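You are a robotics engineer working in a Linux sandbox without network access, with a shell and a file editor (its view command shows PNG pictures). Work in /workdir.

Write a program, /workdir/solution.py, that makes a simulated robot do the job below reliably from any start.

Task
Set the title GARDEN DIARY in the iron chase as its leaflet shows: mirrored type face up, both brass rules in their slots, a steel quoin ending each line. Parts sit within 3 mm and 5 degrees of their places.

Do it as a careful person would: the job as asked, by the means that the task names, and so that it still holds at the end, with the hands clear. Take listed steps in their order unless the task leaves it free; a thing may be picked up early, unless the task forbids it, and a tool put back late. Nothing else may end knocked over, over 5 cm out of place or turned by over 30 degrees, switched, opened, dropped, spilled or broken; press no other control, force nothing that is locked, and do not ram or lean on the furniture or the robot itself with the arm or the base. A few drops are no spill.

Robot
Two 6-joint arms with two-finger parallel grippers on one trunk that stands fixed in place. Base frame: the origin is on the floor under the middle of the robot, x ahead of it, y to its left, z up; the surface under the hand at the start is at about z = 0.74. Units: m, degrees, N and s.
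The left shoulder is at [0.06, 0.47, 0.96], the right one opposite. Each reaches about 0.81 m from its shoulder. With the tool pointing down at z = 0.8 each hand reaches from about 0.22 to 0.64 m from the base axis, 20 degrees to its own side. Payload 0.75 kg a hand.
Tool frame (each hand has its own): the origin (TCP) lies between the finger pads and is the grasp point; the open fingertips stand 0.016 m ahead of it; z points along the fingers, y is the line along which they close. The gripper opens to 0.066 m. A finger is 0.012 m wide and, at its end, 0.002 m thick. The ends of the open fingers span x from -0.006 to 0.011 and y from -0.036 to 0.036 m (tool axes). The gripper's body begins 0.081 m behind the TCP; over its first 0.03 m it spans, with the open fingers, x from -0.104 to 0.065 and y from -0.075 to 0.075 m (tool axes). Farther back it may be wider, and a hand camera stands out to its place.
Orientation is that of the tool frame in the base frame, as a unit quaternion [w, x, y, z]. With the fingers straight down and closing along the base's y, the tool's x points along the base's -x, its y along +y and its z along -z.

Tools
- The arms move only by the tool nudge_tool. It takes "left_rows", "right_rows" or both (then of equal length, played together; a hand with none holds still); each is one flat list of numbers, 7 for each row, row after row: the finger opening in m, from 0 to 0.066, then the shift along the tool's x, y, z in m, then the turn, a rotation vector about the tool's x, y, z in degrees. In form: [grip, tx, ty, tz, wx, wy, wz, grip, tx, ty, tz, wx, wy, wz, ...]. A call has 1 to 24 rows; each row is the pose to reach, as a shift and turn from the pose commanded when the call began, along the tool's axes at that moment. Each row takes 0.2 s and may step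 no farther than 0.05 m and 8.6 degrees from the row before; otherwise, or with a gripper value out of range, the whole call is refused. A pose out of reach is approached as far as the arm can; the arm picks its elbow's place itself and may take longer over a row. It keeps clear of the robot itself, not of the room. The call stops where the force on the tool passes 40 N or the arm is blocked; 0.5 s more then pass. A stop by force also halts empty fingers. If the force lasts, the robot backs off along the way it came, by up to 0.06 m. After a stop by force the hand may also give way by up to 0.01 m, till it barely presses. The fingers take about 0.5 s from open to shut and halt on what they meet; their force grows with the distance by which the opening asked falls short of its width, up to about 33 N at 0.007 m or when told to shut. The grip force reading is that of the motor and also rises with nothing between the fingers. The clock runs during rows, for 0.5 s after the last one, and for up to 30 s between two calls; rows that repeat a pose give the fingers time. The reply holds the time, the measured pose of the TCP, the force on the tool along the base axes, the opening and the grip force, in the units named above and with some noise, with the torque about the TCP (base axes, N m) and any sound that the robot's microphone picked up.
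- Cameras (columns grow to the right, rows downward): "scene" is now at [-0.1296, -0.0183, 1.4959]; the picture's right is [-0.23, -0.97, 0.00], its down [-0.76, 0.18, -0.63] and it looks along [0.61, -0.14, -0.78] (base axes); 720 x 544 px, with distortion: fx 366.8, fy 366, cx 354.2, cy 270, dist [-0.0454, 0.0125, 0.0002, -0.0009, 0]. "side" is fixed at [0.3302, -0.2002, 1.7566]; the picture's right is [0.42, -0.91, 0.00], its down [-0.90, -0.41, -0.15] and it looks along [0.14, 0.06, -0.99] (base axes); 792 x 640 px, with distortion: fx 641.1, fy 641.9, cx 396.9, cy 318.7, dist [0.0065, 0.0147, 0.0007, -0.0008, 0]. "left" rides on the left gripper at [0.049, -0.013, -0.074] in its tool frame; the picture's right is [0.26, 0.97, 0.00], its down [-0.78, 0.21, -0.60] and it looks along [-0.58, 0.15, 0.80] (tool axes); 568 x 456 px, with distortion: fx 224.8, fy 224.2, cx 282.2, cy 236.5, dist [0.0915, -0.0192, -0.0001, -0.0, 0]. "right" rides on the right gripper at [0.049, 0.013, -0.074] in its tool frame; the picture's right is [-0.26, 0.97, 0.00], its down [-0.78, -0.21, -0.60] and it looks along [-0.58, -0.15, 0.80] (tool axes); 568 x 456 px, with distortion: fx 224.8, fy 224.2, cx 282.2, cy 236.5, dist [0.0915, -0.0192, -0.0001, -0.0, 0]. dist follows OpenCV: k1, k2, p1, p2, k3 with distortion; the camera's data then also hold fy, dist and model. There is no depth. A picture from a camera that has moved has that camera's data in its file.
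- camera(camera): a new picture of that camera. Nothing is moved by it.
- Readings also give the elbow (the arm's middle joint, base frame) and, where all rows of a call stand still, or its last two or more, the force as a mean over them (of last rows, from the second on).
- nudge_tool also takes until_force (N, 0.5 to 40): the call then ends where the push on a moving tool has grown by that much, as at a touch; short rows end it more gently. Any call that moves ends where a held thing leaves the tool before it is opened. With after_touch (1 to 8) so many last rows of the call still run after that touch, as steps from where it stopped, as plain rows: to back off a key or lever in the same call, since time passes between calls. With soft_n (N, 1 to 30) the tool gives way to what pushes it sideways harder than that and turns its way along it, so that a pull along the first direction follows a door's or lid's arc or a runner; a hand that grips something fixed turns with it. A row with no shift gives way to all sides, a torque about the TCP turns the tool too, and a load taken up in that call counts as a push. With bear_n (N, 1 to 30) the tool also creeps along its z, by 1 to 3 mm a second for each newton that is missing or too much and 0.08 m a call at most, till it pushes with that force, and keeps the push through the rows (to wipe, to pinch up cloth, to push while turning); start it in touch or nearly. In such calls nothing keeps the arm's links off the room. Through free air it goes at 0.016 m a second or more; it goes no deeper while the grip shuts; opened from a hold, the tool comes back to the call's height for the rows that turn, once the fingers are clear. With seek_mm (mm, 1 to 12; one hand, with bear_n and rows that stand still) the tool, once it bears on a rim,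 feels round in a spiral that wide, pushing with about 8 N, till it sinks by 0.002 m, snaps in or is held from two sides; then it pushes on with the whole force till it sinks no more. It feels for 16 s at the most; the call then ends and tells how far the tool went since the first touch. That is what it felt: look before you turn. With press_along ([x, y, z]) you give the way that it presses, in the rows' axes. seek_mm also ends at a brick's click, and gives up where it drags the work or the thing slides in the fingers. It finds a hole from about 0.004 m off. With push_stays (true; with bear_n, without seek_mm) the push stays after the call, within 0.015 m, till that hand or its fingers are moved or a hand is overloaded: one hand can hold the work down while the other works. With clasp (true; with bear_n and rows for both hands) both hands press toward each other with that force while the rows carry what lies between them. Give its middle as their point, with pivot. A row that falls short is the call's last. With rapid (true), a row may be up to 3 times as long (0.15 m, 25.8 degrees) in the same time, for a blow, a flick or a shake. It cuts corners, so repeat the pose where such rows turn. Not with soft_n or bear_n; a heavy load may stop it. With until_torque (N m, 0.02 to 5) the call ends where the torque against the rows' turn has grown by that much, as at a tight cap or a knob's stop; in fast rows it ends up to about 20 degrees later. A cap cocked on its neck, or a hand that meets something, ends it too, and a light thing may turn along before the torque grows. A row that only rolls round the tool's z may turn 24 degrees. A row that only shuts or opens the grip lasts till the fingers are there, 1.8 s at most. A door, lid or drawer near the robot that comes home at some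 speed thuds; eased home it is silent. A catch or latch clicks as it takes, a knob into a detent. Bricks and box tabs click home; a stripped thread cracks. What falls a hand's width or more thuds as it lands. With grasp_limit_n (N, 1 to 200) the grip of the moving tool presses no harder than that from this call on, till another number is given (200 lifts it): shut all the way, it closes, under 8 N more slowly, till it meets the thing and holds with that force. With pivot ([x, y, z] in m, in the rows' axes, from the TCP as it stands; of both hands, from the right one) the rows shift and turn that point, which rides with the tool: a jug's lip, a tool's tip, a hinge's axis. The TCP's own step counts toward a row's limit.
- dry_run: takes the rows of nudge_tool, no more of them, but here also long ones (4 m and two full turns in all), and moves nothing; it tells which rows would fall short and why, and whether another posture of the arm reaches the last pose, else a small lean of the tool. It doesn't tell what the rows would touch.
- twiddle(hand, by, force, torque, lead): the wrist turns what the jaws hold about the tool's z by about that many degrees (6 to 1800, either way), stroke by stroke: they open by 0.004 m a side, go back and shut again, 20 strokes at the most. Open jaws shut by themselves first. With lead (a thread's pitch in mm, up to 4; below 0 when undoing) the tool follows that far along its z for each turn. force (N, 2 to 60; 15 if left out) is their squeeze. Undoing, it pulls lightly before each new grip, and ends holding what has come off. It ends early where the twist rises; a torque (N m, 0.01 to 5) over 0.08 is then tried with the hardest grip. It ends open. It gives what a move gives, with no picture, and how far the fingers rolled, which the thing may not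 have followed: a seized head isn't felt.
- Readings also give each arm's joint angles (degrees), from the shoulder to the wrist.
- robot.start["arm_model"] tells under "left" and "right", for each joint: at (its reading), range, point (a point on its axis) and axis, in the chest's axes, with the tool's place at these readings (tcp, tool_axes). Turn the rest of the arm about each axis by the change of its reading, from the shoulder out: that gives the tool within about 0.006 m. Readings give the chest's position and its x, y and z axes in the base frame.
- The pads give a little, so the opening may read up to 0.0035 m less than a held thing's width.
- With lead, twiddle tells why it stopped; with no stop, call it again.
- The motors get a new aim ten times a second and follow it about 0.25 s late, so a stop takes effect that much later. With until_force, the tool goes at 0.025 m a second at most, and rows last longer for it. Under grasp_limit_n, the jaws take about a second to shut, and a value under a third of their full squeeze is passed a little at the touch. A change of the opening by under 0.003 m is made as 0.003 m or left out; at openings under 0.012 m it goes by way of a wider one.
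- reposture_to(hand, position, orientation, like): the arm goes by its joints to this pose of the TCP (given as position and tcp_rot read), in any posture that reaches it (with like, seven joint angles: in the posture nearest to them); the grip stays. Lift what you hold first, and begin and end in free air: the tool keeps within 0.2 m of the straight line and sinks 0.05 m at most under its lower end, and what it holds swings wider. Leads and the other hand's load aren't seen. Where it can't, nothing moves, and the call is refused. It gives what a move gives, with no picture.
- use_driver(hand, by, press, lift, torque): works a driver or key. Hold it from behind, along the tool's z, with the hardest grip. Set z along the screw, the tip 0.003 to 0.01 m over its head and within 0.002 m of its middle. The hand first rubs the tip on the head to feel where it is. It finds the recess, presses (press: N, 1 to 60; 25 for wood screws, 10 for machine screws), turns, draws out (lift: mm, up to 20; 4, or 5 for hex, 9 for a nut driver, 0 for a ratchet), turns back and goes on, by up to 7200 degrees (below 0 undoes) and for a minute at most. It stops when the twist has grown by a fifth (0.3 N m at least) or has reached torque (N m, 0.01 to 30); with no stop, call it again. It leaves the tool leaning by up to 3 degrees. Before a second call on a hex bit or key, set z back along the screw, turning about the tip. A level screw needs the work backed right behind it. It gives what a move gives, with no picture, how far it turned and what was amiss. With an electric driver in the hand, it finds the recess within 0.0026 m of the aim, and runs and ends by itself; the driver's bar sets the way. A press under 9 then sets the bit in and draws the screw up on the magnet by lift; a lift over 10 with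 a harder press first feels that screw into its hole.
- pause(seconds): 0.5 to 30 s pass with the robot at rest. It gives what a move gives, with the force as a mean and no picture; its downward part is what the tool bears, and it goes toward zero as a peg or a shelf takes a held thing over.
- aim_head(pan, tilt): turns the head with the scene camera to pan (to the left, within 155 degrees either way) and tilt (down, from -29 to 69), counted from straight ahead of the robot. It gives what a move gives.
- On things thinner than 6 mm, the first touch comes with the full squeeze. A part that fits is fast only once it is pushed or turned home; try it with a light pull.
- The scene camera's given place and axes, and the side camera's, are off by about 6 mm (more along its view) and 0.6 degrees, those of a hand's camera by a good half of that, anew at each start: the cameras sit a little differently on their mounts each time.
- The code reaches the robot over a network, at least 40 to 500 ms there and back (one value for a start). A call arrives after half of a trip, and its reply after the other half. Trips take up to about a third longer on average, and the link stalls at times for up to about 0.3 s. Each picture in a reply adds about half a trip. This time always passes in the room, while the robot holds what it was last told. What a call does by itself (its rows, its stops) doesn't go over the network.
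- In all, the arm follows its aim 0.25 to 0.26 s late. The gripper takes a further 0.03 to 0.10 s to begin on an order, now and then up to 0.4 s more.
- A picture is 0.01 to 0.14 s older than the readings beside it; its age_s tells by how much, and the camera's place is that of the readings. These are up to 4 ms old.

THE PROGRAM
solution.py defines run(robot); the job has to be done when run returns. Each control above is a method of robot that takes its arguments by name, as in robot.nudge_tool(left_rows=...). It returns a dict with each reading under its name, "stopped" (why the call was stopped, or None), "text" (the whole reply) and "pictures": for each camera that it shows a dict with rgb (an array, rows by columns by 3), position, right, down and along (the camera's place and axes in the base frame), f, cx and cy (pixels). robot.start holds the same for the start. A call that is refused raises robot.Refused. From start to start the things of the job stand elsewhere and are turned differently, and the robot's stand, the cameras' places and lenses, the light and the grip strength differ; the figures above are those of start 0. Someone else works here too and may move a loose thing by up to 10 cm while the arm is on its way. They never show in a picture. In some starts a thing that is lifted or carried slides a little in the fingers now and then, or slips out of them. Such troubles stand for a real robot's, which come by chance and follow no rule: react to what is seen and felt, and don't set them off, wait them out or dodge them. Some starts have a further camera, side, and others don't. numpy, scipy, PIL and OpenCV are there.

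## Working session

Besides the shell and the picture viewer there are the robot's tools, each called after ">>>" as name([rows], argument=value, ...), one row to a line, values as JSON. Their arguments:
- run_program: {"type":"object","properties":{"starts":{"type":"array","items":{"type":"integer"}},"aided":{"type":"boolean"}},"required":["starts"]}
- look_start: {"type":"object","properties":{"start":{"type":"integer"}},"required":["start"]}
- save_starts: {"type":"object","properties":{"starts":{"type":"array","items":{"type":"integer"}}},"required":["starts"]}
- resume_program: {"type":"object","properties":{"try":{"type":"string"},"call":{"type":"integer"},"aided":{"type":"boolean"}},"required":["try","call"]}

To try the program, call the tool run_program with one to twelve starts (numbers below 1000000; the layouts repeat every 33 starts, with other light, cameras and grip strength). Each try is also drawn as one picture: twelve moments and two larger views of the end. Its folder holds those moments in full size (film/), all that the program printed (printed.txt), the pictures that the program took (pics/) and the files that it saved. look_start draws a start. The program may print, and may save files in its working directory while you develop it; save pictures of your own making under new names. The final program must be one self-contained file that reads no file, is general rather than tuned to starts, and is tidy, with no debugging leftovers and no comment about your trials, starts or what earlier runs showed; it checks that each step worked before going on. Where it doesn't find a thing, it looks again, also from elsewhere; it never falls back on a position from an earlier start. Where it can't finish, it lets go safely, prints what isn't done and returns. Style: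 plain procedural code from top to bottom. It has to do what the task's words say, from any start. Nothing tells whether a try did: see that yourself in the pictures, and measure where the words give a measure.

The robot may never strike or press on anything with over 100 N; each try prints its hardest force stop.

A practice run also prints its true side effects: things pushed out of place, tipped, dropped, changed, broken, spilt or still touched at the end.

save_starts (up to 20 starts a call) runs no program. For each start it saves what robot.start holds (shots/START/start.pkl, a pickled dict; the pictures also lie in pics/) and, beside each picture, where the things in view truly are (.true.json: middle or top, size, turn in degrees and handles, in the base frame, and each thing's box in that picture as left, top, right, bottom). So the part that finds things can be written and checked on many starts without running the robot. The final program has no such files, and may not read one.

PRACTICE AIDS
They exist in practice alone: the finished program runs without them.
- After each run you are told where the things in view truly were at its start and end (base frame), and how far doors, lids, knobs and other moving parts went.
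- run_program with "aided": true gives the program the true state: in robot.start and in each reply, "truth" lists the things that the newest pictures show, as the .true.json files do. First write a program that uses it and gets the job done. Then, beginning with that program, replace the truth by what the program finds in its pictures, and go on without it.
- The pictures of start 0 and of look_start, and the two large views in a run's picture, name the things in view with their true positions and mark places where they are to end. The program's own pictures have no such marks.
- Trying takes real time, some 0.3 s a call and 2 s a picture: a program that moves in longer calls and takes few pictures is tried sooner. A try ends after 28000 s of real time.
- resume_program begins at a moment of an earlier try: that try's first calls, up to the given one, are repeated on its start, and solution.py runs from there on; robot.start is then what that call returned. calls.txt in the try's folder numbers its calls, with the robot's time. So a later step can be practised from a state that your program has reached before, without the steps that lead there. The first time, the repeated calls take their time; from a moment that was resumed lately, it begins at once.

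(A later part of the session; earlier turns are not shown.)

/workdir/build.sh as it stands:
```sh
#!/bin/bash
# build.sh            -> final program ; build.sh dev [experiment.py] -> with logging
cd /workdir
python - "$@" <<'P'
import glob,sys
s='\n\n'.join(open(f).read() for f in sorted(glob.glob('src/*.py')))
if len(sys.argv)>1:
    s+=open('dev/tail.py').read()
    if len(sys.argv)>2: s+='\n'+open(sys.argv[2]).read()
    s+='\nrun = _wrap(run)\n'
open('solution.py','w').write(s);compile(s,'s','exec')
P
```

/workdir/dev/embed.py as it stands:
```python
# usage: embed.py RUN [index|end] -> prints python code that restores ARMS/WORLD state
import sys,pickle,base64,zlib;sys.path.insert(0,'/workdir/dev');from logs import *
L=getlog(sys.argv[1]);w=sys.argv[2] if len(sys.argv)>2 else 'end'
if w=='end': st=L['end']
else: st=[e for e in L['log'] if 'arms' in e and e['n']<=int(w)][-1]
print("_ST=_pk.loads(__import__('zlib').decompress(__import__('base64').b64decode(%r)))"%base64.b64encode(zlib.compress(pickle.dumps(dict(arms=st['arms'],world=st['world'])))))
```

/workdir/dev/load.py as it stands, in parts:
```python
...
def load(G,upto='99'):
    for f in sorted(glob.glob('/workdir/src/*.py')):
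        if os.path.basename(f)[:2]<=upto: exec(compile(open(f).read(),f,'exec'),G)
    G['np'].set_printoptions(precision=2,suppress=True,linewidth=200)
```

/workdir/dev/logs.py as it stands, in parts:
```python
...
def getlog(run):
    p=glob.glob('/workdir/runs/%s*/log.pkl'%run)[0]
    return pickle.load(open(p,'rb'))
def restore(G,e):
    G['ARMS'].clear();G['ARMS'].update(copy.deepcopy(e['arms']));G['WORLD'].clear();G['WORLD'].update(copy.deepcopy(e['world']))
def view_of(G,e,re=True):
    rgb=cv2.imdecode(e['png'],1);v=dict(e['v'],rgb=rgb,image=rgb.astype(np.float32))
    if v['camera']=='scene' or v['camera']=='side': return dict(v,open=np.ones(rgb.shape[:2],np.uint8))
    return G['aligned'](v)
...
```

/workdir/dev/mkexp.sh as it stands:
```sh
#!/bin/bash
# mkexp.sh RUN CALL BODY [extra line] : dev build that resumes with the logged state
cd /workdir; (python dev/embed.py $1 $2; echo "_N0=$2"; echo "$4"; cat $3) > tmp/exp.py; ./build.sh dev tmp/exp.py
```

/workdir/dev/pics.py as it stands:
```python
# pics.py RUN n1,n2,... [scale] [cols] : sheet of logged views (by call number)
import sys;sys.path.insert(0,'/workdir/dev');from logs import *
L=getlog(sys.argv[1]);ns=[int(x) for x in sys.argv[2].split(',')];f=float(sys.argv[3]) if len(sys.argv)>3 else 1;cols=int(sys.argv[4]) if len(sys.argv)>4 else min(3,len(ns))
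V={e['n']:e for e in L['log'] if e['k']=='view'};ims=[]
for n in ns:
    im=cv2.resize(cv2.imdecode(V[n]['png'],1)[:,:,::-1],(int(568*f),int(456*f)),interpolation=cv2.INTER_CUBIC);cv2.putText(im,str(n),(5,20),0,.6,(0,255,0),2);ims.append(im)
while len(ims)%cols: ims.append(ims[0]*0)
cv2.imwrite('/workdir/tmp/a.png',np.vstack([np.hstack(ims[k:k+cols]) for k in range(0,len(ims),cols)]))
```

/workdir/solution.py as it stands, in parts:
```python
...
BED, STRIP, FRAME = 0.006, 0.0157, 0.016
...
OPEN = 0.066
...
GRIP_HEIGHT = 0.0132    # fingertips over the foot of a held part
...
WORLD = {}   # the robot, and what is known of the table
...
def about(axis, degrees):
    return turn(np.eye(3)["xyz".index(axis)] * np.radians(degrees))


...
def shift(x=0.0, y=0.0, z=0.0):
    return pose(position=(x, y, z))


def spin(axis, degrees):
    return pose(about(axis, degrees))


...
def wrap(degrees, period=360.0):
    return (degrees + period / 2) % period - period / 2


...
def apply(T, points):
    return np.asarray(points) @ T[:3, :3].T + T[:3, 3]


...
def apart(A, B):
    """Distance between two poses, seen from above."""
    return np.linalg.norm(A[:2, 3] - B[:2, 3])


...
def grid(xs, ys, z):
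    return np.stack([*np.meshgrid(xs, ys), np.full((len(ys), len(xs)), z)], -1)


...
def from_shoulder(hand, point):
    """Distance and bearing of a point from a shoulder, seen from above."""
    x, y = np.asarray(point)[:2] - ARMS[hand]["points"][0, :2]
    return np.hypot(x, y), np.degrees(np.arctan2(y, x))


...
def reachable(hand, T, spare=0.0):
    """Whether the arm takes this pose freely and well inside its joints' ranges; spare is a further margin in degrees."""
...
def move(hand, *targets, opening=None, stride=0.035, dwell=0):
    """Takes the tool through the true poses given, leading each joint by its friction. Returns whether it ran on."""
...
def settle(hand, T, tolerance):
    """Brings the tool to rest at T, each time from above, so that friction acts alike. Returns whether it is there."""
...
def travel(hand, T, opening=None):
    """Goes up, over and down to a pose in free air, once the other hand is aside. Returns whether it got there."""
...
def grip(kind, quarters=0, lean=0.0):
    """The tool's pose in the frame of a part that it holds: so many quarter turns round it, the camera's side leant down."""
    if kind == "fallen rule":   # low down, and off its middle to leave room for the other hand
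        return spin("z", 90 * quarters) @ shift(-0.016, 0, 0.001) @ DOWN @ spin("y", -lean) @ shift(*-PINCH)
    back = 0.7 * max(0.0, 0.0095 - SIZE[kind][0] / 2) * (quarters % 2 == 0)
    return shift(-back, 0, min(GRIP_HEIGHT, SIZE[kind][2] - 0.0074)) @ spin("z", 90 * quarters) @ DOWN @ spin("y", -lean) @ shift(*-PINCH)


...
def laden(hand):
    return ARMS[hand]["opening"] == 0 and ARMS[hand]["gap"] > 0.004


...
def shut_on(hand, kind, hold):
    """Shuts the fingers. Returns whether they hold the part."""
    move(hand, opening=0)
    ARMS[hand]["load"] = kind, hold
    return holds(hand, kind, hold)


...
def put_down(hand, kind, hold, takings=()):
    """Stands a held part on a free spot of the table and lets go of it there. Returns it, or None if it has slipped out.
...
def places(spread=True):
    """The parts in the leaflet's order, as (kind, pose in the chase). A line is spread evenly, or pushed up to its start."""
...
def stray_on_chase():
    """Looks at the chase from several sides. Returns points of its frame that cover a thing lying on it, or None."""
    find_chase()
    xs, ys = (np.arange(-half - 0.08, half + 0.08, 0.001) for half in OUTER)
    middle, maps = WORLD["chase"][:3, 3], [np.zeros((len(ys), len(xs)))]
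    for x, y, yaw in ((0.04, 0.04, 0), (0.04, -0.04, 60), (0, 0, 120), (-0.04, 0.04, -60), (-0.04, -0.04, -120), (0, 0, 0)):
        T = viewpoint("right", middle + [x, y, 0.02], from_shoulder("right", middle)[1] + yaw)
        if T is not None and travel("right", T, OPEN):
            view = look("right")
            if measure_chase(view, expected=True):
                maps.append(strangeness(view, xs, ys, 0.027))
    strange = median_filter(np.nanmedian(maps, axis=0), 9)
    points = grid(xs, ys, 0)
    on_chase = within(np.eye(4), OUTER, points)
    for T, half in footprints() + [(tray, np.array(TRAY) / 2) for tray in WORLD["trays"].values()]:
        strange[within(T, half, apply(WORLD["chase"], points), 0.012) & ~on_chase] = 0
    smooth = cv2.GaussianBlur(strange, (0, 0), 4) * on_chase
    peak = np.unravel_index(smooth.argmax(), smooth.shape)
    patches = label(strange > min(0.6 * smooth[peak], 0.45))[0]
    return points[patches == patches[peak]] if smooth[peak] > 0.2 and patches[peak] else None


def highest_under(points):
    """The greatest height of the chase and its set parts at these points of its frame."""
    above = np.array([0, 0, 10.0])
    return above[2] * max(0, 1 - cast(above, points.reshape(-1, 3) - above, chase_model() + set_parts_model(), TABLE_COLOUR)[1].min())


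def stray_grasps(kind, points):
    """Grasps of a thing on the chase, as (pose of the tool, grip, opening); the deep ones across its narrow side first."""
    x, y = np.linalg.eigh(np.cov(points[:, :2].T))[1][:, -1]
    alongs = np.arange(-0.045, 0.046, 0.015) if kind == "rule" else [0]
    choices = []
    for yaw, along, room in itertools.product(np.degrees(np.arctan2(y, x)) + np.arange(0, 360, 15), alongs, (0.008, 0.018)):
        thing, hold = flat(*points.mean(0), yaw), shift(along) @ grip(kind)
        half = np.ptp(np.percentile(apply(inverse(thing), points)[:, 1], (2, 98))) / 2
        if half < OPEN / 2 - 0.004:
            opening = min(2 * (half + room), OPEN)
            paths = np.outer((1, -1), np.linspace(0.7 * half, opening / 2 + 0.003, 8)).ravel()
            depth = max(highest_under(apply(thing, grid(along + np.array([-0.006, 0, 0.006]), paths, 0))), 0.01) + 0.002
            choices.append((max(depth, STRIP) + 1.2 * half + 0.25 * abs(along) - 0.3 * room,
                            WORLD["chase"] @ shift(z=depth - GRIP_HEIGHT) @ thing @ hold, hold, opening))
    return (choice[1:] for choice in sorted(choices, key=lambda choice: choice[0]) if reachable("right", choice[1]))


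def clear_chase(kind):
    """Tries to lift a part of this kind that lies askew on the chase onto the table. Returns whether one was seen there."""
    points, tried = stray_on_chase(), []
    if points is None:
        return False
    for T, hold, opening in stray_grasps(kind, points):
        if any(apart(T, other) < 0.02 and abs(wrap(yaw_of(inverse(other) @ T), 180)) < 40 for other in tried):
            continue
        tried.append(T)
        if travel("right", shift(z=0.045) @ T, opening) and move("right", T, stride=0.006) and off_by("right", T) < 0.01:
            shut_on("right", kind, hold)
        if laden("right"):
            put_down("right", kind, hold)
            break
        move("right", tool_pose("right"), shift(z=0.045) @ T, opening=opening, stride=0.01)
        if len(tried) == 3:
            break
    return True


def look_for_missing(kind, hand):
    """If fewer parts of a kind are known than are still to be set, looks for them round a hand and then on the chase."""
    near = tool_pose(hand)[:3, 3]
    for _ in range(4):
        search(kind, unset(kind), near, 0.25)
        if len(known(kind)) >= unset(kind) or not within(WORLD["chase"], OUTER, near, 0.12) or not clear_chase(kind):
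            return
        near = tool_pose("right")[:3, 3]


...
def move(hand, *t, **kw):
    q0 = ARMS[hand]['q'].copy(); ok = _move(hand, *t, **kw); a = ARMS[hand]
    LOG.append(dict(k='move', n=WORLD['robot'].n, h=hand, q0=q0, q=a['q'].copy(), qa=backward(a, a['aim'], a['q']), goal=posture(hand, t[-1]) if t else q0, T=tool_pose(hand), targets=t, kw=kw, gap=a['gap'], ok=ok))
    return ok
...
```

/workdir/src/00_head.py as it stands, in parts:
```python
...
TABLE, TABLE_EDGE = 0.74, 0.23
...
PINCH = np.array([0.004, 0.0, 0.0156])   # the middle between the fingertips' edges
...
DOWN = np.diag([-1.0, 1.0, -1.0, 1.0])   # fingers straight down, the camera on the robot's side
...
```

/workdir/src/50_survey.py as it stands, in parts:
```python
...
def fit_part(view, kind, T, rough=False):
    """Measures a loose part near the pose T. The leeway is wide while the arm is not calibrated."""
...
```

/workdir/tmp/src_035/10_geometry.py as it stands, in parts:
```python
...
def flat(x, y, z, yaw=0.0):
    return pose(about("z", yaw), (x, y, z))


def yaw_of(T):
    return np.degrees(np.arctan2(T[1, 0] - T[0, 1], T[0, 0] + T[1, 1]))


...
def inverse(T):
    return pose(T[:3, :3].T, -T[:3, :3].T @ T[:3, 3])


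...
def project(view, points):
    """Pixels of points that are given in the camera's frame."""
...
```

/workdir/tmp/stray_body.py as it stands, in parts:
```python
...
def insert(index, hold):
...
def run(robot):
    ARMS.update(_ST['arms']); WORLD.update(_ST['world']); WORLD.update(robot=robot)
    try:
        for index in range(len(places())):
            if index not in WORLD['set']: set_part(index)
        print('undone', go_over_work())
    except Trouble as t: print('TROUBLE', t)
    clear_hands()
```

View /workdir/runs/037_start262/film.png

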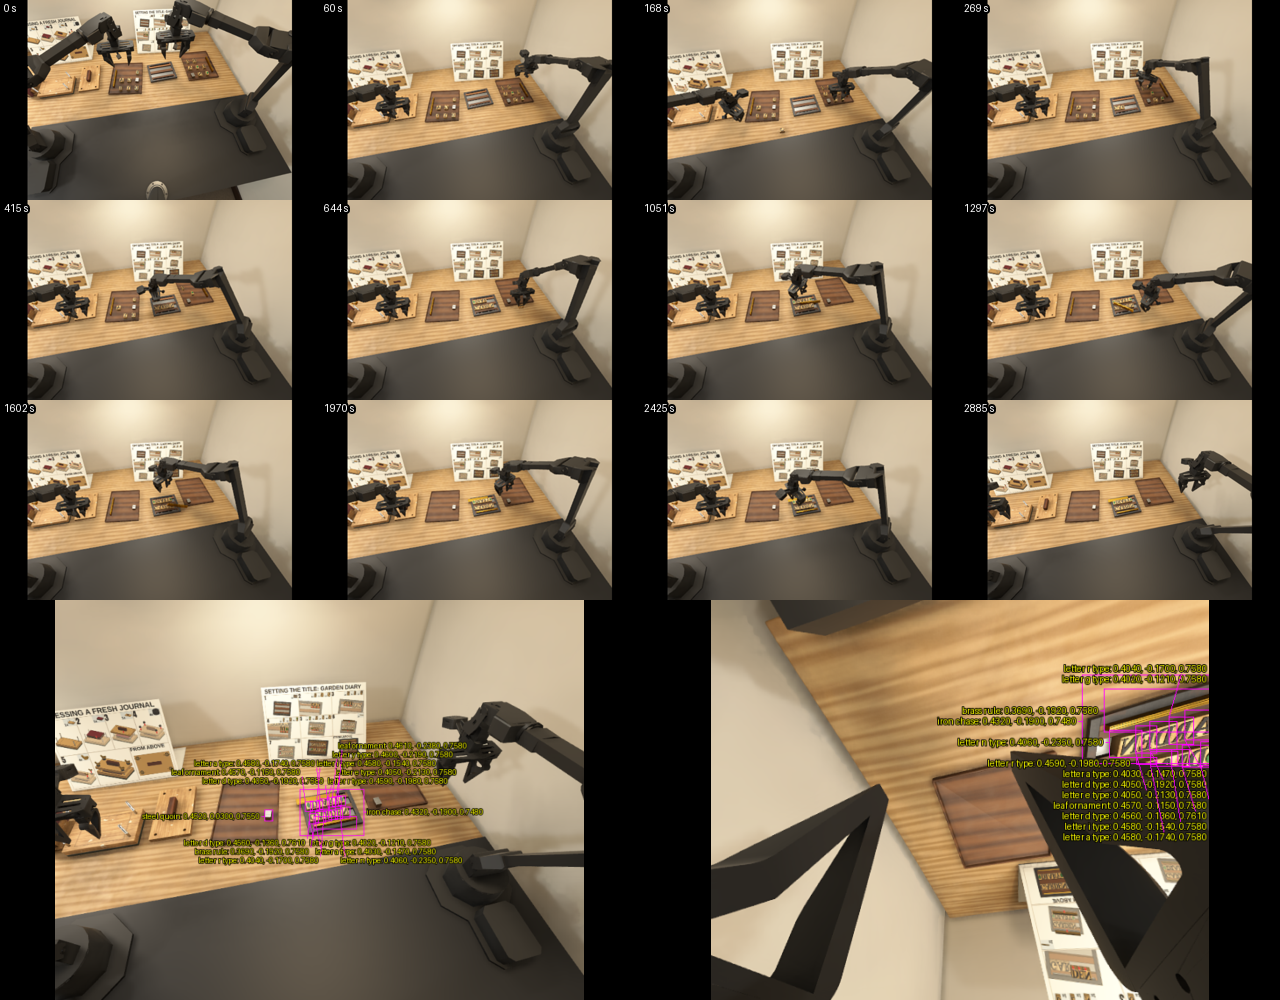

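```bash
cd /workdir && export OPENBLAS_NUM_THREADS=1 && python - <<'E'
import sys;sys.path.insert(0,'dev');from edit import *
cut('85_strays','def stray_grasps','def look_for_missing','''def stray_grasps(kind, points):
    """Grasps of a thing on the chase, as (pose of the tool, grip, opening); the deep ones across its narrow side first."""
    x, y = np.linalg.eigh(np.cov(points[:, :2].T))[1][:, -1]
    choices = []
    for yaw in np.degrees(np.arctan2(y, x)) + np.arange(0, 360, 15):
        low, high = np.percentile(points @ about("z", yaw), (2, 98), axis=0)
        thing, (length, half, _) = spin("z", yaw) @ shift(*(low + high) / 2), (high - low) / 2
        alongs = np.linspace(-1, 1, 13) * (length - 0.005) if kind == "rule" else [0]
        for along, room in itertools.product(alongs, (0.008, 0.018)) if half < OPEN / 2 - 0.004 else ():
            hold, opening = shift(along) @ grip(kind), min(2 * (half + room), OPEN)
            paths = np.outer((1, -1), np.linspace(0.7 * half, opening / 2 + 0.003, 8)).ravel()
            depth = max(highest_under(apply(thing, grid(along + np.array([-0.006, 0, 0.006]), paths, 0))), 0.009) + 0.003
            choices.append((max(depth, STRIP) + 1.2 * half + 0.25 * abs(along) - 0.3 * room,
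                            WORLD["chase"] @ shift(z=depth - GRIP_HEIGHT) @ thing @ hold, hold, opening))
    return (choice[1:] for choice in sorted(choices, key=lambda choice: choice[0]) if reachable("right", choice[1]))


def clear_chase(kind):
    """Tries to lift a part of this kind that lies askew on the chase onto the table. Returns whether one was seen there."""
    points, ceiling = stray_on_chase(), np.inf
    if points is None:
        return False
    for T, hold, opening in stray_grasps(kind, points):
        if T[2, 3] > ceiling:
            continue
        if not (travel("right", shift(z=0.045) @ T, opening) and move("right", shift(z=0.02) @ T, stride=0.01) and settle("right", T, 0.002)):
            break
        shut_on("right", kind, hold)
        if laden("right"):
            put_down("right", kind, hold)
            break
        move("right", shift(z=0.045) @ T, stride=0.01)
        ceiling = T[2, 3] - 0.004   # the fingers have met over it
    return True


''')
E
dev/mkexp.sh 037_start262 779 tmp/stray_body.py '_DROPS={14:2};_SEED=2' && python - <<'E'
s=open('/workdir/solution.py').read()
s=s.replace("    try:\n        for index in range(len(places())):\n            if index not in WORLD['set']","    try:\n        clear_chase('rule')\n        for index in range(len(places())):\n            if index not in WORLD['set']")
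open('/workdir/solution.py','w').write(s)
E
tail -12 solution.py
```

```text
            hold = None
def run(robot):
    ARMS.update(_ST['arms']); WORLD.update(_ST['world']); WORLD.update(robot=robot)
    try:
        clear_chase('rule')
        for index in range(len(places())):
            if index not in WORLD['set']: set_part(index)
        print('undone', go_over_work())
    except Trouble as t: print('TROUBLE', t)
    clear_hands()

run = _wrap(run)
```

>>> resume_program(try="037_start262", call=779)

```text
start 262: the program ran to its end; ended at 3098 s after 523 calls; force stops 0; side effects: none; picture: runs/038_start262/film.png
truly, at the start (base frame, m): iron chase middle [0.507, -0.153, 0.748], turned 93.0 degrees; letter g type middle [0.459, 0.084, 0.756], turned -103.0 degrees; letter a type middle [0.497, -0.367, 0.756], turned -97.0 degrees; letter r type middle [0.519, 0.021, 0.756], turned -105.0 degrees; letter d type middle [0.564, -0.422, 0.756], turned -85.0 degrees; letter e type middle [0.399, 0.147, 0.756], turned -94.0 degrees; letter n type middle [0.428, -0.42, 0.756], turned -92.0 degrees; leaf ornament middle [0.427, -0.474, 0.756], turned -97.0 degrees; letter d type middle [0.384, 0.04, 0.756], turned -98.0 degrees; letter i type middle [0.565, -0.368, 0.756], turned -87.0 degrees; letter a type middle [0.467, 0.137, 0.756], turned -96.0 degrees; letter r type middle [0.495, -0.475, 0.756], turned -93.0 degrees; letter y type middle [0.392, 0.093, 0.756], turned -98.0 degrees; leaf ornament middle [0.496, -0.421, 0.756], turned -93.0 degrees; brass rule middle [0.516, -0.525, 0.756], turned -1.0 degrees; steel quoin middle [0.452, 0.03, 0.755], turned -102.0 degrees
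truly, at the end (base frame, m): iron chase middle [0.436, -0.188, 0.748], turned 90.0 degrees; letter g type middle [0.408, -0.118, 0.758], turned 90.0 degrees; letter a type middle [0.409, -0.144, 0.758], turned 90.0 degrees; letter r type middle [0.463, -0.197, 0.758], turned 90.0 degrees; letter d type middle [0.409, -0.189, 0.758], turned 91.0 degrees; letter e type middle [0.409, -0.21, 0.758], turned 91.0 degrees; letter n type middle [0.409, -0.232, 0.758], turned 91.0 degrees; leaf ornament middle [0.463, -0.115, 0.758], turned 90.0 degrees; letter d type middle [0.463, -0.135, 0.758], turned 90.0 degrees; letter i type middle [0.463, -0.153, 0.758], turned 90.0 degrees; letter a type middle [0.463, -0.174, 0.758], turned 90.0 degrees; letter r type middle [0.409, -0.168, 0.758], turned 91.0 degrees; letter y type middle [0.463, -0.218, 0.758], turned 90.0 degrees; leaf ornament middle [0.464, -0.237, 0.758], turned 90.0 degrees; brass rule middle [0.373, -0.189, 0.758], turned 90.0 degrees; steel quoin middle [0.452, 0.03, 0.755], turned -102.0 degrees
DROP 846 14 rule 68 58 -44
DROP 885 14 rule -62 44 24
TROUBLE no rule was found within reach
calls 1302 pics 200 real 1015 cpu 274
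```

```bash
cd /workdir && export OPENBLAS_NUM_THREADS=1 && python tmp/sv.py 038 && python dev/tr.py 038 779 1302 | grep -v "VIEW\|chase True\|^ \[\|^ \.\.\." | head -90
```

```text
779 811 rule views 7 (2853, array([ 40.78, -52.22])) ['[ 36.52 -54.2   30.89] 180 gap 0.0', '[ 91.8  -54.14  19.11] 180 gap 22.8']
942 962 rule views 7 (2773, array([-47.24,  23.96])) []
1010 1031 rule views 7 (2790, array([-47.48,  23.98])) []
1079 1101 rule views 7 (2744, array([-48.25,  23.89])) []
1153 1173 rule views 7 (2736, array([-48.44,  23.62])) []
779 > clear_chase rule
779 > stray_on_chase
781 < find_chase None
795 < stray_on_chase [[-0.  -0.1  0. ]
800 < settle True
806 < settle True
807 > put_down right rule
811 < put_down rule(306.2,-90.2,740.0|-89.3 ln0.0)
811 > set_part 14 None
811 > fetch rule
811 > search rule 1
811 < search None
811 > pick right rule(306.2,-90.2,740.0|-89.3 ln0.0) ln0 plain
813 < pick None
813 > search rule 1
813 < search None
813 > search rule 1
813 < search None
813 > pick right fallen rule(306.9,-89.8,737.9|-88.7 ln0.4) ln0 plain
818 < settle True
819 < pick (-12.2,0.0,18.1|0.0 ln179.9)
819 > hand_over right (-12.2,0.0,18.1|0.0 ln179.9)
826 < ribbed_side -1
833 < hand_over [left (16.4,-0.0,24.2|180.0 ln160.2)]
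833 > put_down left rule
839 < put_down rule(291.7,-32.0,740.0|89.8 ln0.0)
839 > search rule 1
839 < search None
839 > search rule 1
839 < search None
839 > pick right rule(291.7,-32.0,740.0|89.8 ln0.0) ln0 plain
844 < settle True
845 < pick (3.6,0.0,29.8|0.0 ln180.0)
845 < fetch (3.6,0.0,29.8|0.0 ln180.0)
848 > search rule 1
852 < search None
852 > fetch rule
852 > search rule 1
852 < search None
852 > pick right fallen rule(304.5,-99.1,740.0|-119.3 ln0.0) ln0
856 < settle True
857 < pick (13.1,-0.0,17.4|180.0 ln179.7)
857 > hand_over right (13.1,-0.0,17.4|180.0 ln179.7)
864 < ribbed_side 1
871 < hand_over [left (-16.9,0.0,25.7|0.0 ln159.8)]
871 > put_down left rule
877 < put_down rule(291.2,-32.3,740.0|-90.4 ln0.0)
877 > search rule 1
877 < search None
877 > search rule 1
877 < search None
877 > pick right rule(291.2,-32.3,740.0|-90.4 ln0.0) ln0 plain
882 < settle True
883 < pick (4.3,0.0,30.1|0.0 ln179.8)
883 < fetch (4.3,0.0,30.1|0.0 ln179.8)
887 > search rule 1
942 < search None
942 > clear_chase rule
942 > stray_on_chase
944 < find_chase None
958 < stray_on_chase [[-0.1  0.   0. ]
962 < settle False
962 > search rule 1
1010 < search None
1010 > clear_chase rule
1010 > stray_on_chase
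1012 < find_chase None
1026 < stray_on_chase [[-0.1  0.   0. ]
1031 < settle False
1031 > search rule 1
1079 < search None
1079 > clear_chase rule
1079 > stray_on_chase
1081 < find_chase None
1095 < stray_on_chase [[-0.1  0.   0. ]
1101 < settle False
1101 > search rule 1
1153 < search None
1153 > clear_chase rule
1153 > stray_on_chase
1155 < find_chase None
1169 < stray_on_chase [[-0.1  0.   0. ]
1173 < settle False
1173 > fetch rule
1173 > search rule 1
1299 < search None
```

View /workdir/tmp/a.png

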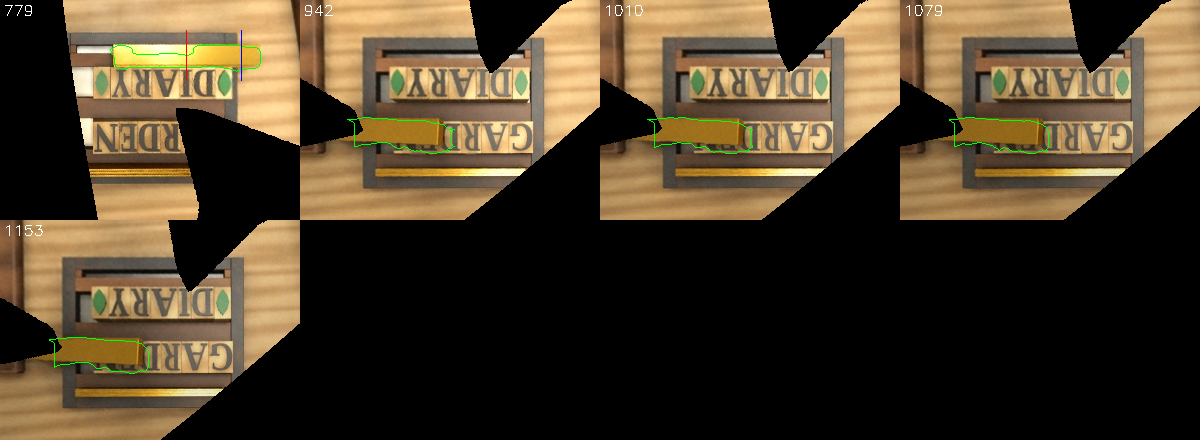

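```bash
cd /workdir && export OPENBLAS_NUM_THREADS=1 && cat > tmp/mv.py <<'E'
import sys;sys.path.insert(0,'/workdir/dev');from load import *;load(globals());from logs import *
L=getlog(sys.argv[1])['log'];a,b=int(sys.argv[2]),int(sys.argv[3]);C=None
for e in L:
    if e.get('chase') is not None: C=e['chase']
    if a<=e['n']<=b and e['k']=='move' and e['targets']:
        W,T=inverse(C)@e['targets'][-1],inverse(C)@e['T']
        print(e['n'],'want',apply(W,PINCH)*1000,'%.0f'%yaw_of(W@DOWN),'got',apply(T,PINCH)*1000,'gap %.1f'%(e['gap']*1000),e['ok'],e['kw'])
E
python tmp/mv.py 038 958 963;python tmp/mv.py 038 1026 1032; python dev/pics.py 038 944,946,948,950,953,958 0.8 3
```

```text
960 want [-68.8   21.47  63.7 ] -174 got [-69.39  21.04  63.08] gap 65.8 True {'opening': np.float64(0.06449811302559613), 'dwell': 1}
961 want [-68.82  21.65  38.7 ] -174 got [-68.04  21.63  39.95] gap 65.8 True {'stride': 0.01}
962 want [-68.84  21.8   18.7 ] -174 got [-68.27  19.21  28.29] gap 64.1 True {}
1028 want [-68.94  21.68  63.7 ] -174 got [-67.76  21.23  64.36] gap 65.8 True {'opening': np.float64(0.06525458585912931), 'dwell': 1}
1029 want [-68.95  21.82  38.7 ] -174 got [-69.01  20.45  39.71] gap 65.8 True {'stride': 0.01}
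1030 want [-68.97  21.93  18.7 ] -174 got [-69.54  20.37  20.88] gap 65.8 True {}
1031 want [-68.97  21.93  18.7 ] -174 got [-66.35  20.88  28.83] gap 64.1 True {}
```

View /workdir/tmp/a.png

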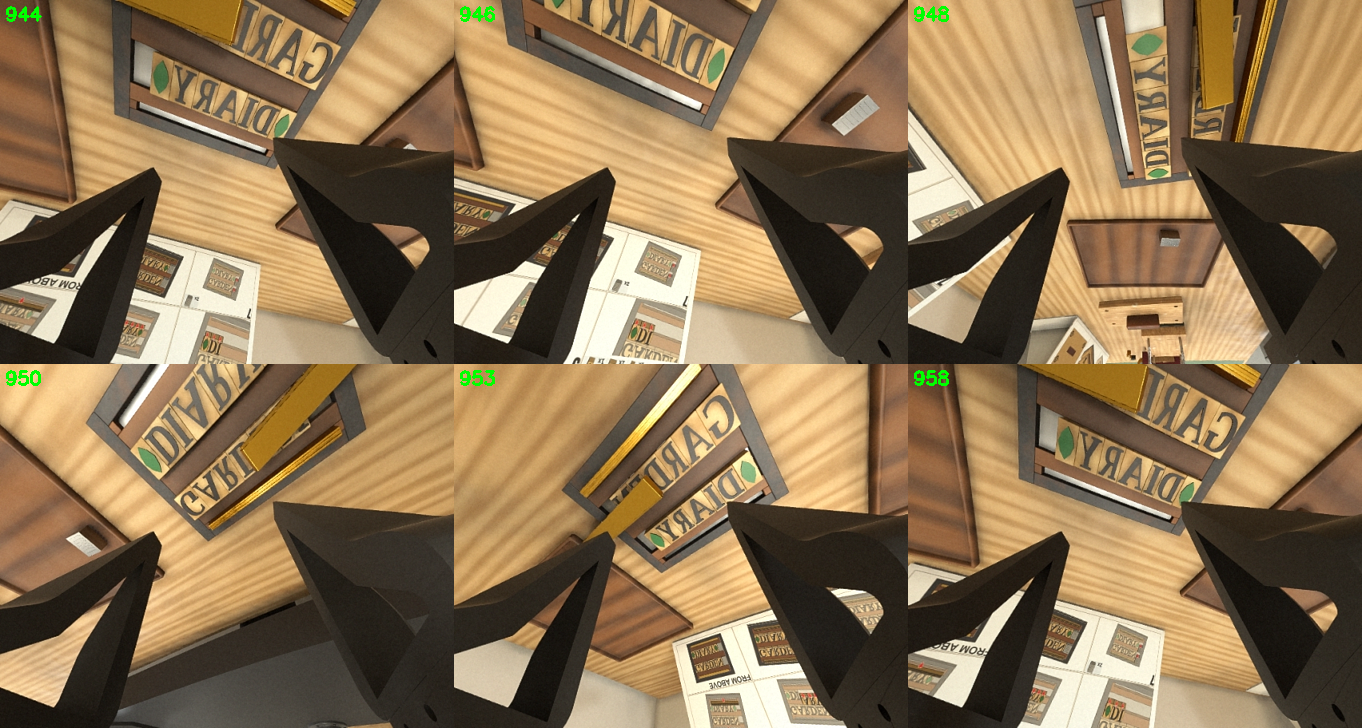

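```bash
cd /workdir && export OPENBLAS_NUM_THREADS=1 && python - <<'E'
import sys;sys.path.insert(0,'dev');from edit import *
sub('85_strays','np.linspace(0.7 * half, opening / 2 + 0.003, 8)','np.linspace(0.7 * half, opening / 2 + 0.009, 10)')
sub('85_strays','np.array([-0.006, 0, 0.006])','np.array([-0.009, 0, 0.009])')
sub('85_strays','from_shoulder("right", middle)[1] + yaw)','from_shoulder("right", middle)[1] + yaw, 0, 0.24)')
cut('85_strays','def clear_chase','def look_for_missing','''def clear_chase(kind):
    """Tries to lift a part of this kind that lies askew on the chase onto the table. Returns whether one was seen there."""
    points, ceiling, blocked = stray_on_chase(), np.inf, []
    if points is None:
        return False
    for T, hold, opening in stray_grasps(kind, points):
        if T[2, 3] > ceiling or any(apart(T, other) < 0.02 and abs(wrap(yaw_of(inverse(other) @ T), 180)) < 40 for other in blocked):
            continue
        if not (travel("right", shift(z=0.045) @ T, opening) and move("right", shift(z=0.02) @ T, stride=0.01) and settle("right", T, 0.003)):
            blocked.append(T)
            continue
        shut_on("right", kind, hold)
        if laden("right"):
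            put_down("right", kind, hold)
            break
        move("right", shift(z=0.045) @ T, stride=0.01)
        ceiling = T[2, 3] - 0.004   # the fingers have met over it
    return True


''')
E
dev/mkexp.sh 038_start262 942 tmp/stray_body.py '_DROPS={14:3,15:1};_SEED=3' && python - <<'E'
s=open('/workdir/solution.py').read()
s=s.replace("    try:\n        for index in range(len(places())):\n            if index not in WORLD['set']","    try:\n        clear_chase('rule')\n        for index in range(len(places())):\n            if index not in WORLD['set']")
open('/workdir/solution.py','w').write(s)
E
```

```text
(no output)
```

>>> resume_program(try="038_start262", call=942)

```text
start 262: the program ran to its end; ended at 3442 s after 557 calls; force stops 0; side effects: none; picture: runs/039_start262/film.png
truly, at the start (base frame, m): iron chase middle [0.507, -0.153, 0.748], turned 93.0 degrees; letter g type middle [0.459, 0.084, 0.756], turned -103.0 degrees; letter a type middle [0.497, -0.367, 0.756], turned -97.0 degrees; letter r type middle [0.519, 0.021, 0.756], turned -105.0 degrees; letter d type middle [0.564, -0.422, 0.756], turned -85.0 degrees; letter e type middle [0.399, 0.147, 0.756], turned -94.0 degrees; letter n type middle [0.428, -0.42, 0.756], turned -92.0 degrees; leaf ornament middle [0.427, -0.474, 0.756], turned -97.0 degrees; letter d type middle [0.384, 0.04, 0.756], turned -98.0 degrees; letter i type middle [0.565, -0.368, 0.756], turned -87.0 degrees; letter a type middle [0.467, 0.137, 0.756], turned -96.0 degrees; letter r type middle [0.495, -0.475, 0.756], turned -93.0 degrees; letter y type middle [0.392, 0.093, 0.756], turned -98.0 degrees; leaf ornament middle [0.496, -0.421, 0.756], turned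 -93.0 degrees; brass rule middle [0.516, -0.525, 0.756], turned -1.0 degrees; steel quoin middle [0.452, 0.03, 0.755], turned -102.0 degrees
truly, at the end (base frame, m): iron chase middle [0.436, -0.188, 0.748], turned 91.0 degrees; letter g type middle [0.408, -0.118, 0.758], turned 91.0 degrees; letter a type middle [0.408, -0.144, 0.758], turned 91.0 degrees; letter r type middle [0.464, -0.196, 0.758], turned 91.0 degrees; letter d type middle [0.409, -0.189, 0.758], turned 91.0 degrees; letter e type middle [0.409, -0.21, 0.758], turned 91.0 degrees; letter n type middle [0.41, -0.235, 0.758], turned 90.0 degrees; leaf ornament middle [0.463, -0.114, 0.758], turned 91.0 degrees; letter d type middle [0.463, -0.134, 0.758], turned 91.0 degrees; letter i type middle [0.463, -0.152, 0.758], turned 91.0 degrees; letter a type middle [0.464, -0.172, 0.758], turned 91.0 degrees; letter r type middle [0.409, -0.168, 0.758], turned 91.0 degrees; letter y type middle [0.464, -0.219, 0.758], turned 91.0 degrees; leaf ornament middle [0.464, -0.238, 0.758], turned 91.0 degrees; brass rule middle [0.374, -0.189, 0.758], turned 91.0 degrees; steel quoin middle [0.465, -0.258, 0.757], turned 91.0 degrees
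DROP 1003 14 rule -39 6 -13
DROP 1093 14 rule 16 16 -43
DROP 1179 14 rule -73 44 -24
DROP 1313 15 quoin -40 64 -3
undone []
calls 1499 pics 176 real 896 cpu 251
```

```bash
cd /workdir && export OPENBLAS_NUM_THREADS=1 && cp -r src tmp/src_039 && dev/mkexp.sh 035_start264 124 tmp/stray_body.py '_DROPS={3:1,4:1,6:1,8:1,9:1,11:1,12:1};_SEED=4'
```

```text
(no output)
```

>>> resume_program(try="035_start264", call=124)

```text
start 264: the program ran to its end; ended at 1961 s after 599 calls; force stops 0; side effects: none; picture: runs/040_start264/film.png
truly, at the start (base frame, m): iron chase middle [0.527, -0.156, 0.748], turned -9.0 degrees; letter g type middle [0.528, 0.063, 0.756], turned -98.0 degrees; letter a type middle [0.437, -0.343, 0.756], turned -110.0 degrees; letter r type middle [0.592, 0.005, 0.756], turned -100.0 degrees; letter d type middle [0.49, -0.412, 0.756], turned -98.0 degrees; letter e type middle [0.463, 0.121, 0.756], turned -90.0 degrees; letter n type middle [0.358, -0.379, 0.756], turned -105.0 degrees; leaf ornament middle [0.345, -0.432, 0.756], turned -110.0 degrees; letter d type middle [0.456, 0.014, 0.756], turned -94.0 degrees; letter i type middle [0.503, -0.36, 0.756], turned -100.0 degrees; letter a type middle [0.531, 0.117, 0.756], turned -92.0 degrees; letter r type middle [0.411, -0.448, 0.756], turned -106.0 degrees; letter y type middle [0.46, 0.068, 0.756], turned -94.0 degrees; leaf ornament middle [0.424, -0.396, 0.756], turned -106.0 degrees; brass rule middle [0.42, -0.502, 0.756], turned -14.0 degrees; steel quoin middle [0.524, 0.009, 0.755], turned -98.0 degrees
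truly, at the end (base frame, m): iron chase middle [0.458, -0.202, 0.748], turned -8.0 degrees; letter g type middle [0.531, -0.184, 0.758], turned -8.0 degrees; letter a type middle [0.505, -0.181, 0.758], turned -8.0 degrees; letter r type middle [0.592, 0.005, 0.756], turned -100.0 degrees; letter d type middle [0.326, -0.17, 0.752], turned 180.0 degrees; letter e type middle [0.463, 0.121, 0.756], turned -90.0 degrees; letter n type middle [0.358, -0.379, 0.756], turned -105.0 degrees; leaf ornament middle [0.345, -0.432, 0.756], turned -110.0 degrees; letter d type middle [0.456, 0.014, 0.756], turned -94.0 degrees; letter i type middle [0.503, -0.36, 0.756], turned -100.0 degrees; letter a type middle [0.531, 0.117, 0.756], turned -92.0 degrees; letter r type middle [0.482, -0.178, 0.758], turned -8.0 degrees; letter y type middle [0.46, 0.068, 0.756], turned -94.0 degrees; leaf ornament middle [0.424, -0.396, 0.756], turned -106.0 degrees; brass rule middle [0.42, -0.502, 0.756], turned -14.0 degrees; steel quoin middle [0.524, 0.009, 0.755], turned -98.0 degrees
DROP 130 3 D -40 -52 -10
TROUBLE no D could be taken
calls 723 pics 236 real 1106 cpu 415
```

```bash
cd /workdir && export OPENBLAS_NUM_THREADS=1 && python tmp/sv.py 040 && python dev/tr.py 040 130 330 | grep -v "VIEW\|chase True\|^ \[\|^ \.\.\.\|< search\|settle True" | head -70
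```

```text
183 210 D views 7 (469, array([-44.06, -60.97])) ['[-44.   -58.58  18.6 ] -132 gap 0.0']
586 612 D views 7 (654, array([-42.82, -23.59])) ['[-42.43 -25.12  18.44] -173 gap 22.1']
132 > search D 2
183 > clear_chase D
183 > stray_on_chase
185 < find_chase None
199 < stray_on_chase [[-0.  -0.1  0. ]
203 < settle False
210 > search D 2
228 > fetch D
228 > search D 1
228 > pick right fallen D(438.3,-295.7,740.0|-96.6 ln0.0) ln0 plain
233 < pick None
233 > search D 2
255 > search D 1
255 > pick right fallen D(436.8,-295.3,740.0|-97.1 ln0.0) ln0 plain
260 < pick None
260 > search D 2
282 > search D 1
282 > pick right fallen D(437.8,-295.6,740.0|-96.6 ln0.0) ln0 plain
287 < pick None
287 > search D 2
309 > search D 1
309 > pick right fallen D(438.4,-295.4,740.0|-96.6 ln0.0) ln0 plain
314 < pick None
314 > search D 2
```

View /workdir/tmp/a.png

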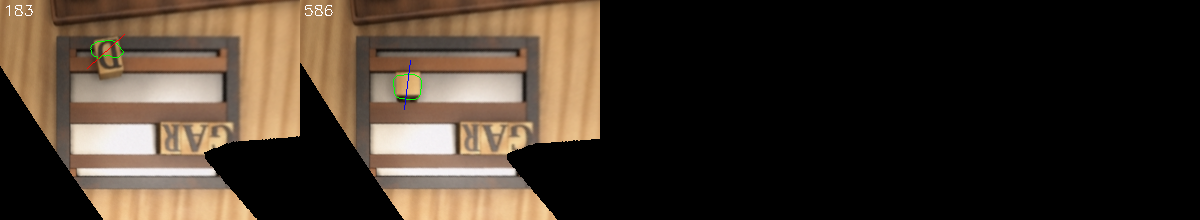

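```bash
cd /workdir && export OPENBLAS_NUM_THREADS=1 && cat > tmp/ph.py <<'E'
import sys;sys.path.insert(0,'/workdir/dev');from load import *;load(globals());from logs import *
L=getlog('040')['log'];ims=[]
for e in L:
    if e['k']=='view' and 210<e['n']<262:
        restore(globals(),e);v=view_of(globals(),e)
        T=flat(.438,-.2956,TABLE,-96.6);p=project(v,apply(inverse(v['T']),T[:3,3]))
        if not (20<p[0]<548 and 20<p[1]<436) or not v['open'][int(p[1]),int(p[0])]: continue
        f=fit_part(v,'fallen D',T);print(e['n'],f['sure'],'%.2f'%f['share'],f['count'])
        im=cv2.resize(v['rgb'][...,::-1],None,fx=4,fy=4,interpolation=cv2.INTER_CUBIC)
        for q,a in zip(project(v,apply(f['T'],f['points'])),f['agree']): cv2.circle(im,tuple(((q+.5)*4).astype(int)),1,(0,255,0) if a else (0,0,255),-1)
        x,y=(p*4).astype(int);im=np.pad(im,((150,150),(150,150),(0,0)))[y:y+300,x:x+300].copy();cv2.putText(im,'%d %s'%(e['n'],f['sure']),(3,15),0,.5,(255,255,255),1);ims.append(im)
ims=ims[:10]
while len(ims)%5: ims.append(ims[0]*0)
cv2.imwrite('tmp/a.png',np.vstack([np.hstack(ims[k:k+5]) for k in range(0,len(ims),5)]))
E
python tmp/ph.py; python dev/tr.py 040 480 723 | grep -v "VIEW\|chase True\|^ \[\|^ \.\.\.\|< search\|settle True" | head -60
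```

```text
213 False 0.30 22
218 False 0.30 22
220 False 0.36 27
224 False 0.00 0
228 True 0.87 52
231 False 0.00 0
233 False 0.00 0
236 False 0.56 68
238 False 0.45 40
241 False 0.31 24
243 False 0.32 24
247 False 0.40 29
249 False 0.00 0
255 True 0.86 54
258 False 0.00 0
260 False 0.00 0
498 > search D 1
498 > pick right fallen D(438.2,-295.5,740.0|-94.8 ln0.0) ln0 plain
503 < pick None
503 > search D 2
525 > search D 1
525 > pick right fallen D(438.0,-295.3,740.0|-95.7 ln0.0) ln0 plain
530 < pick None
530 > search D 2
586 > clear_chase D
586 > stray_on_chase
588 < find_chase None
602 < stray_on_chase [[-0. -0.  0.]
607 > put_down right D
612 < put_down D(337.3,-164.1,740.0|0.0 ln0.0)
612 > search D 2
612 > search D 1
612 > pick right D(337.3,-164.1,740.0|0.0 ln0.0) ln0 plain
614 < pick None
614 > search D 2
614 > search D 1
614 > pick right upended D(336.0,-163.4,739.1|90.0 ln0.4) ln0 plain
618 < pick None
618 > search D 2
622 > search D 1
622 > pick right upended D(335.8,-163.7,740.0|-89.9 ln0.0) ln0 plain
627 < pick None
627 > search D 2
635 > search D 1
635 > pick right upended D(336.0,-163.3,740.0|-90.2 ln0.0) ln0 plain
642 < pick (3.4,0.0,28.0|0.0 ln179.8)
642 > roll_over upended D (3.4,0.0,28.0|0.0 ln179.8)
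642 > put_down right upended D
647 < put_down upended D(319.6,-179.0,740.0|89.7 ln0.0)
651 > put_down right upended D
656 < put_down upended D(307.8,-283.6,740.0|-0.0 ln0.0)
656 < roll_over None
656 > search D 2
656 > search D 1
656 > pick right upended D(307.8,-283.6,740.0|-0.0 ln0.0) ln0 plain
658 < pick None
658 > search D 2
658 > search D 1
658 > pick right overturned D(310.4,-283.8,738.2|-89.3 ln0.2) ln0 plain
663 < pick (4.1,0.0,28.9|0.0 ln180.0)
663 > roll_over overturned D (4.1,0.0,28.9|0.0 ln180.0)
663 > put_down right overturned D
667 < put_down overturned D(290.4,-270.0,740.0|-89.9 ln0.0)
671 > put_down right overturned D
676 < put_down overturned D(335.8,-164.8,740.0|-0.2 ln0.0)
676 < roll_over None
676 > search D 2
676 > search D 1
676 > pick right overturned D(335.8,-164.8,740.0|-0.2 ln0.0) ln0 plain
680 < pick None
680 > search D 2
680 > search D 1
680 > pick right fallen D(334.9,-165.5,740.8|-0.4 ln0.1) ln0 plain
684 < pick None
684 > search D 2
688 > search D 1
```

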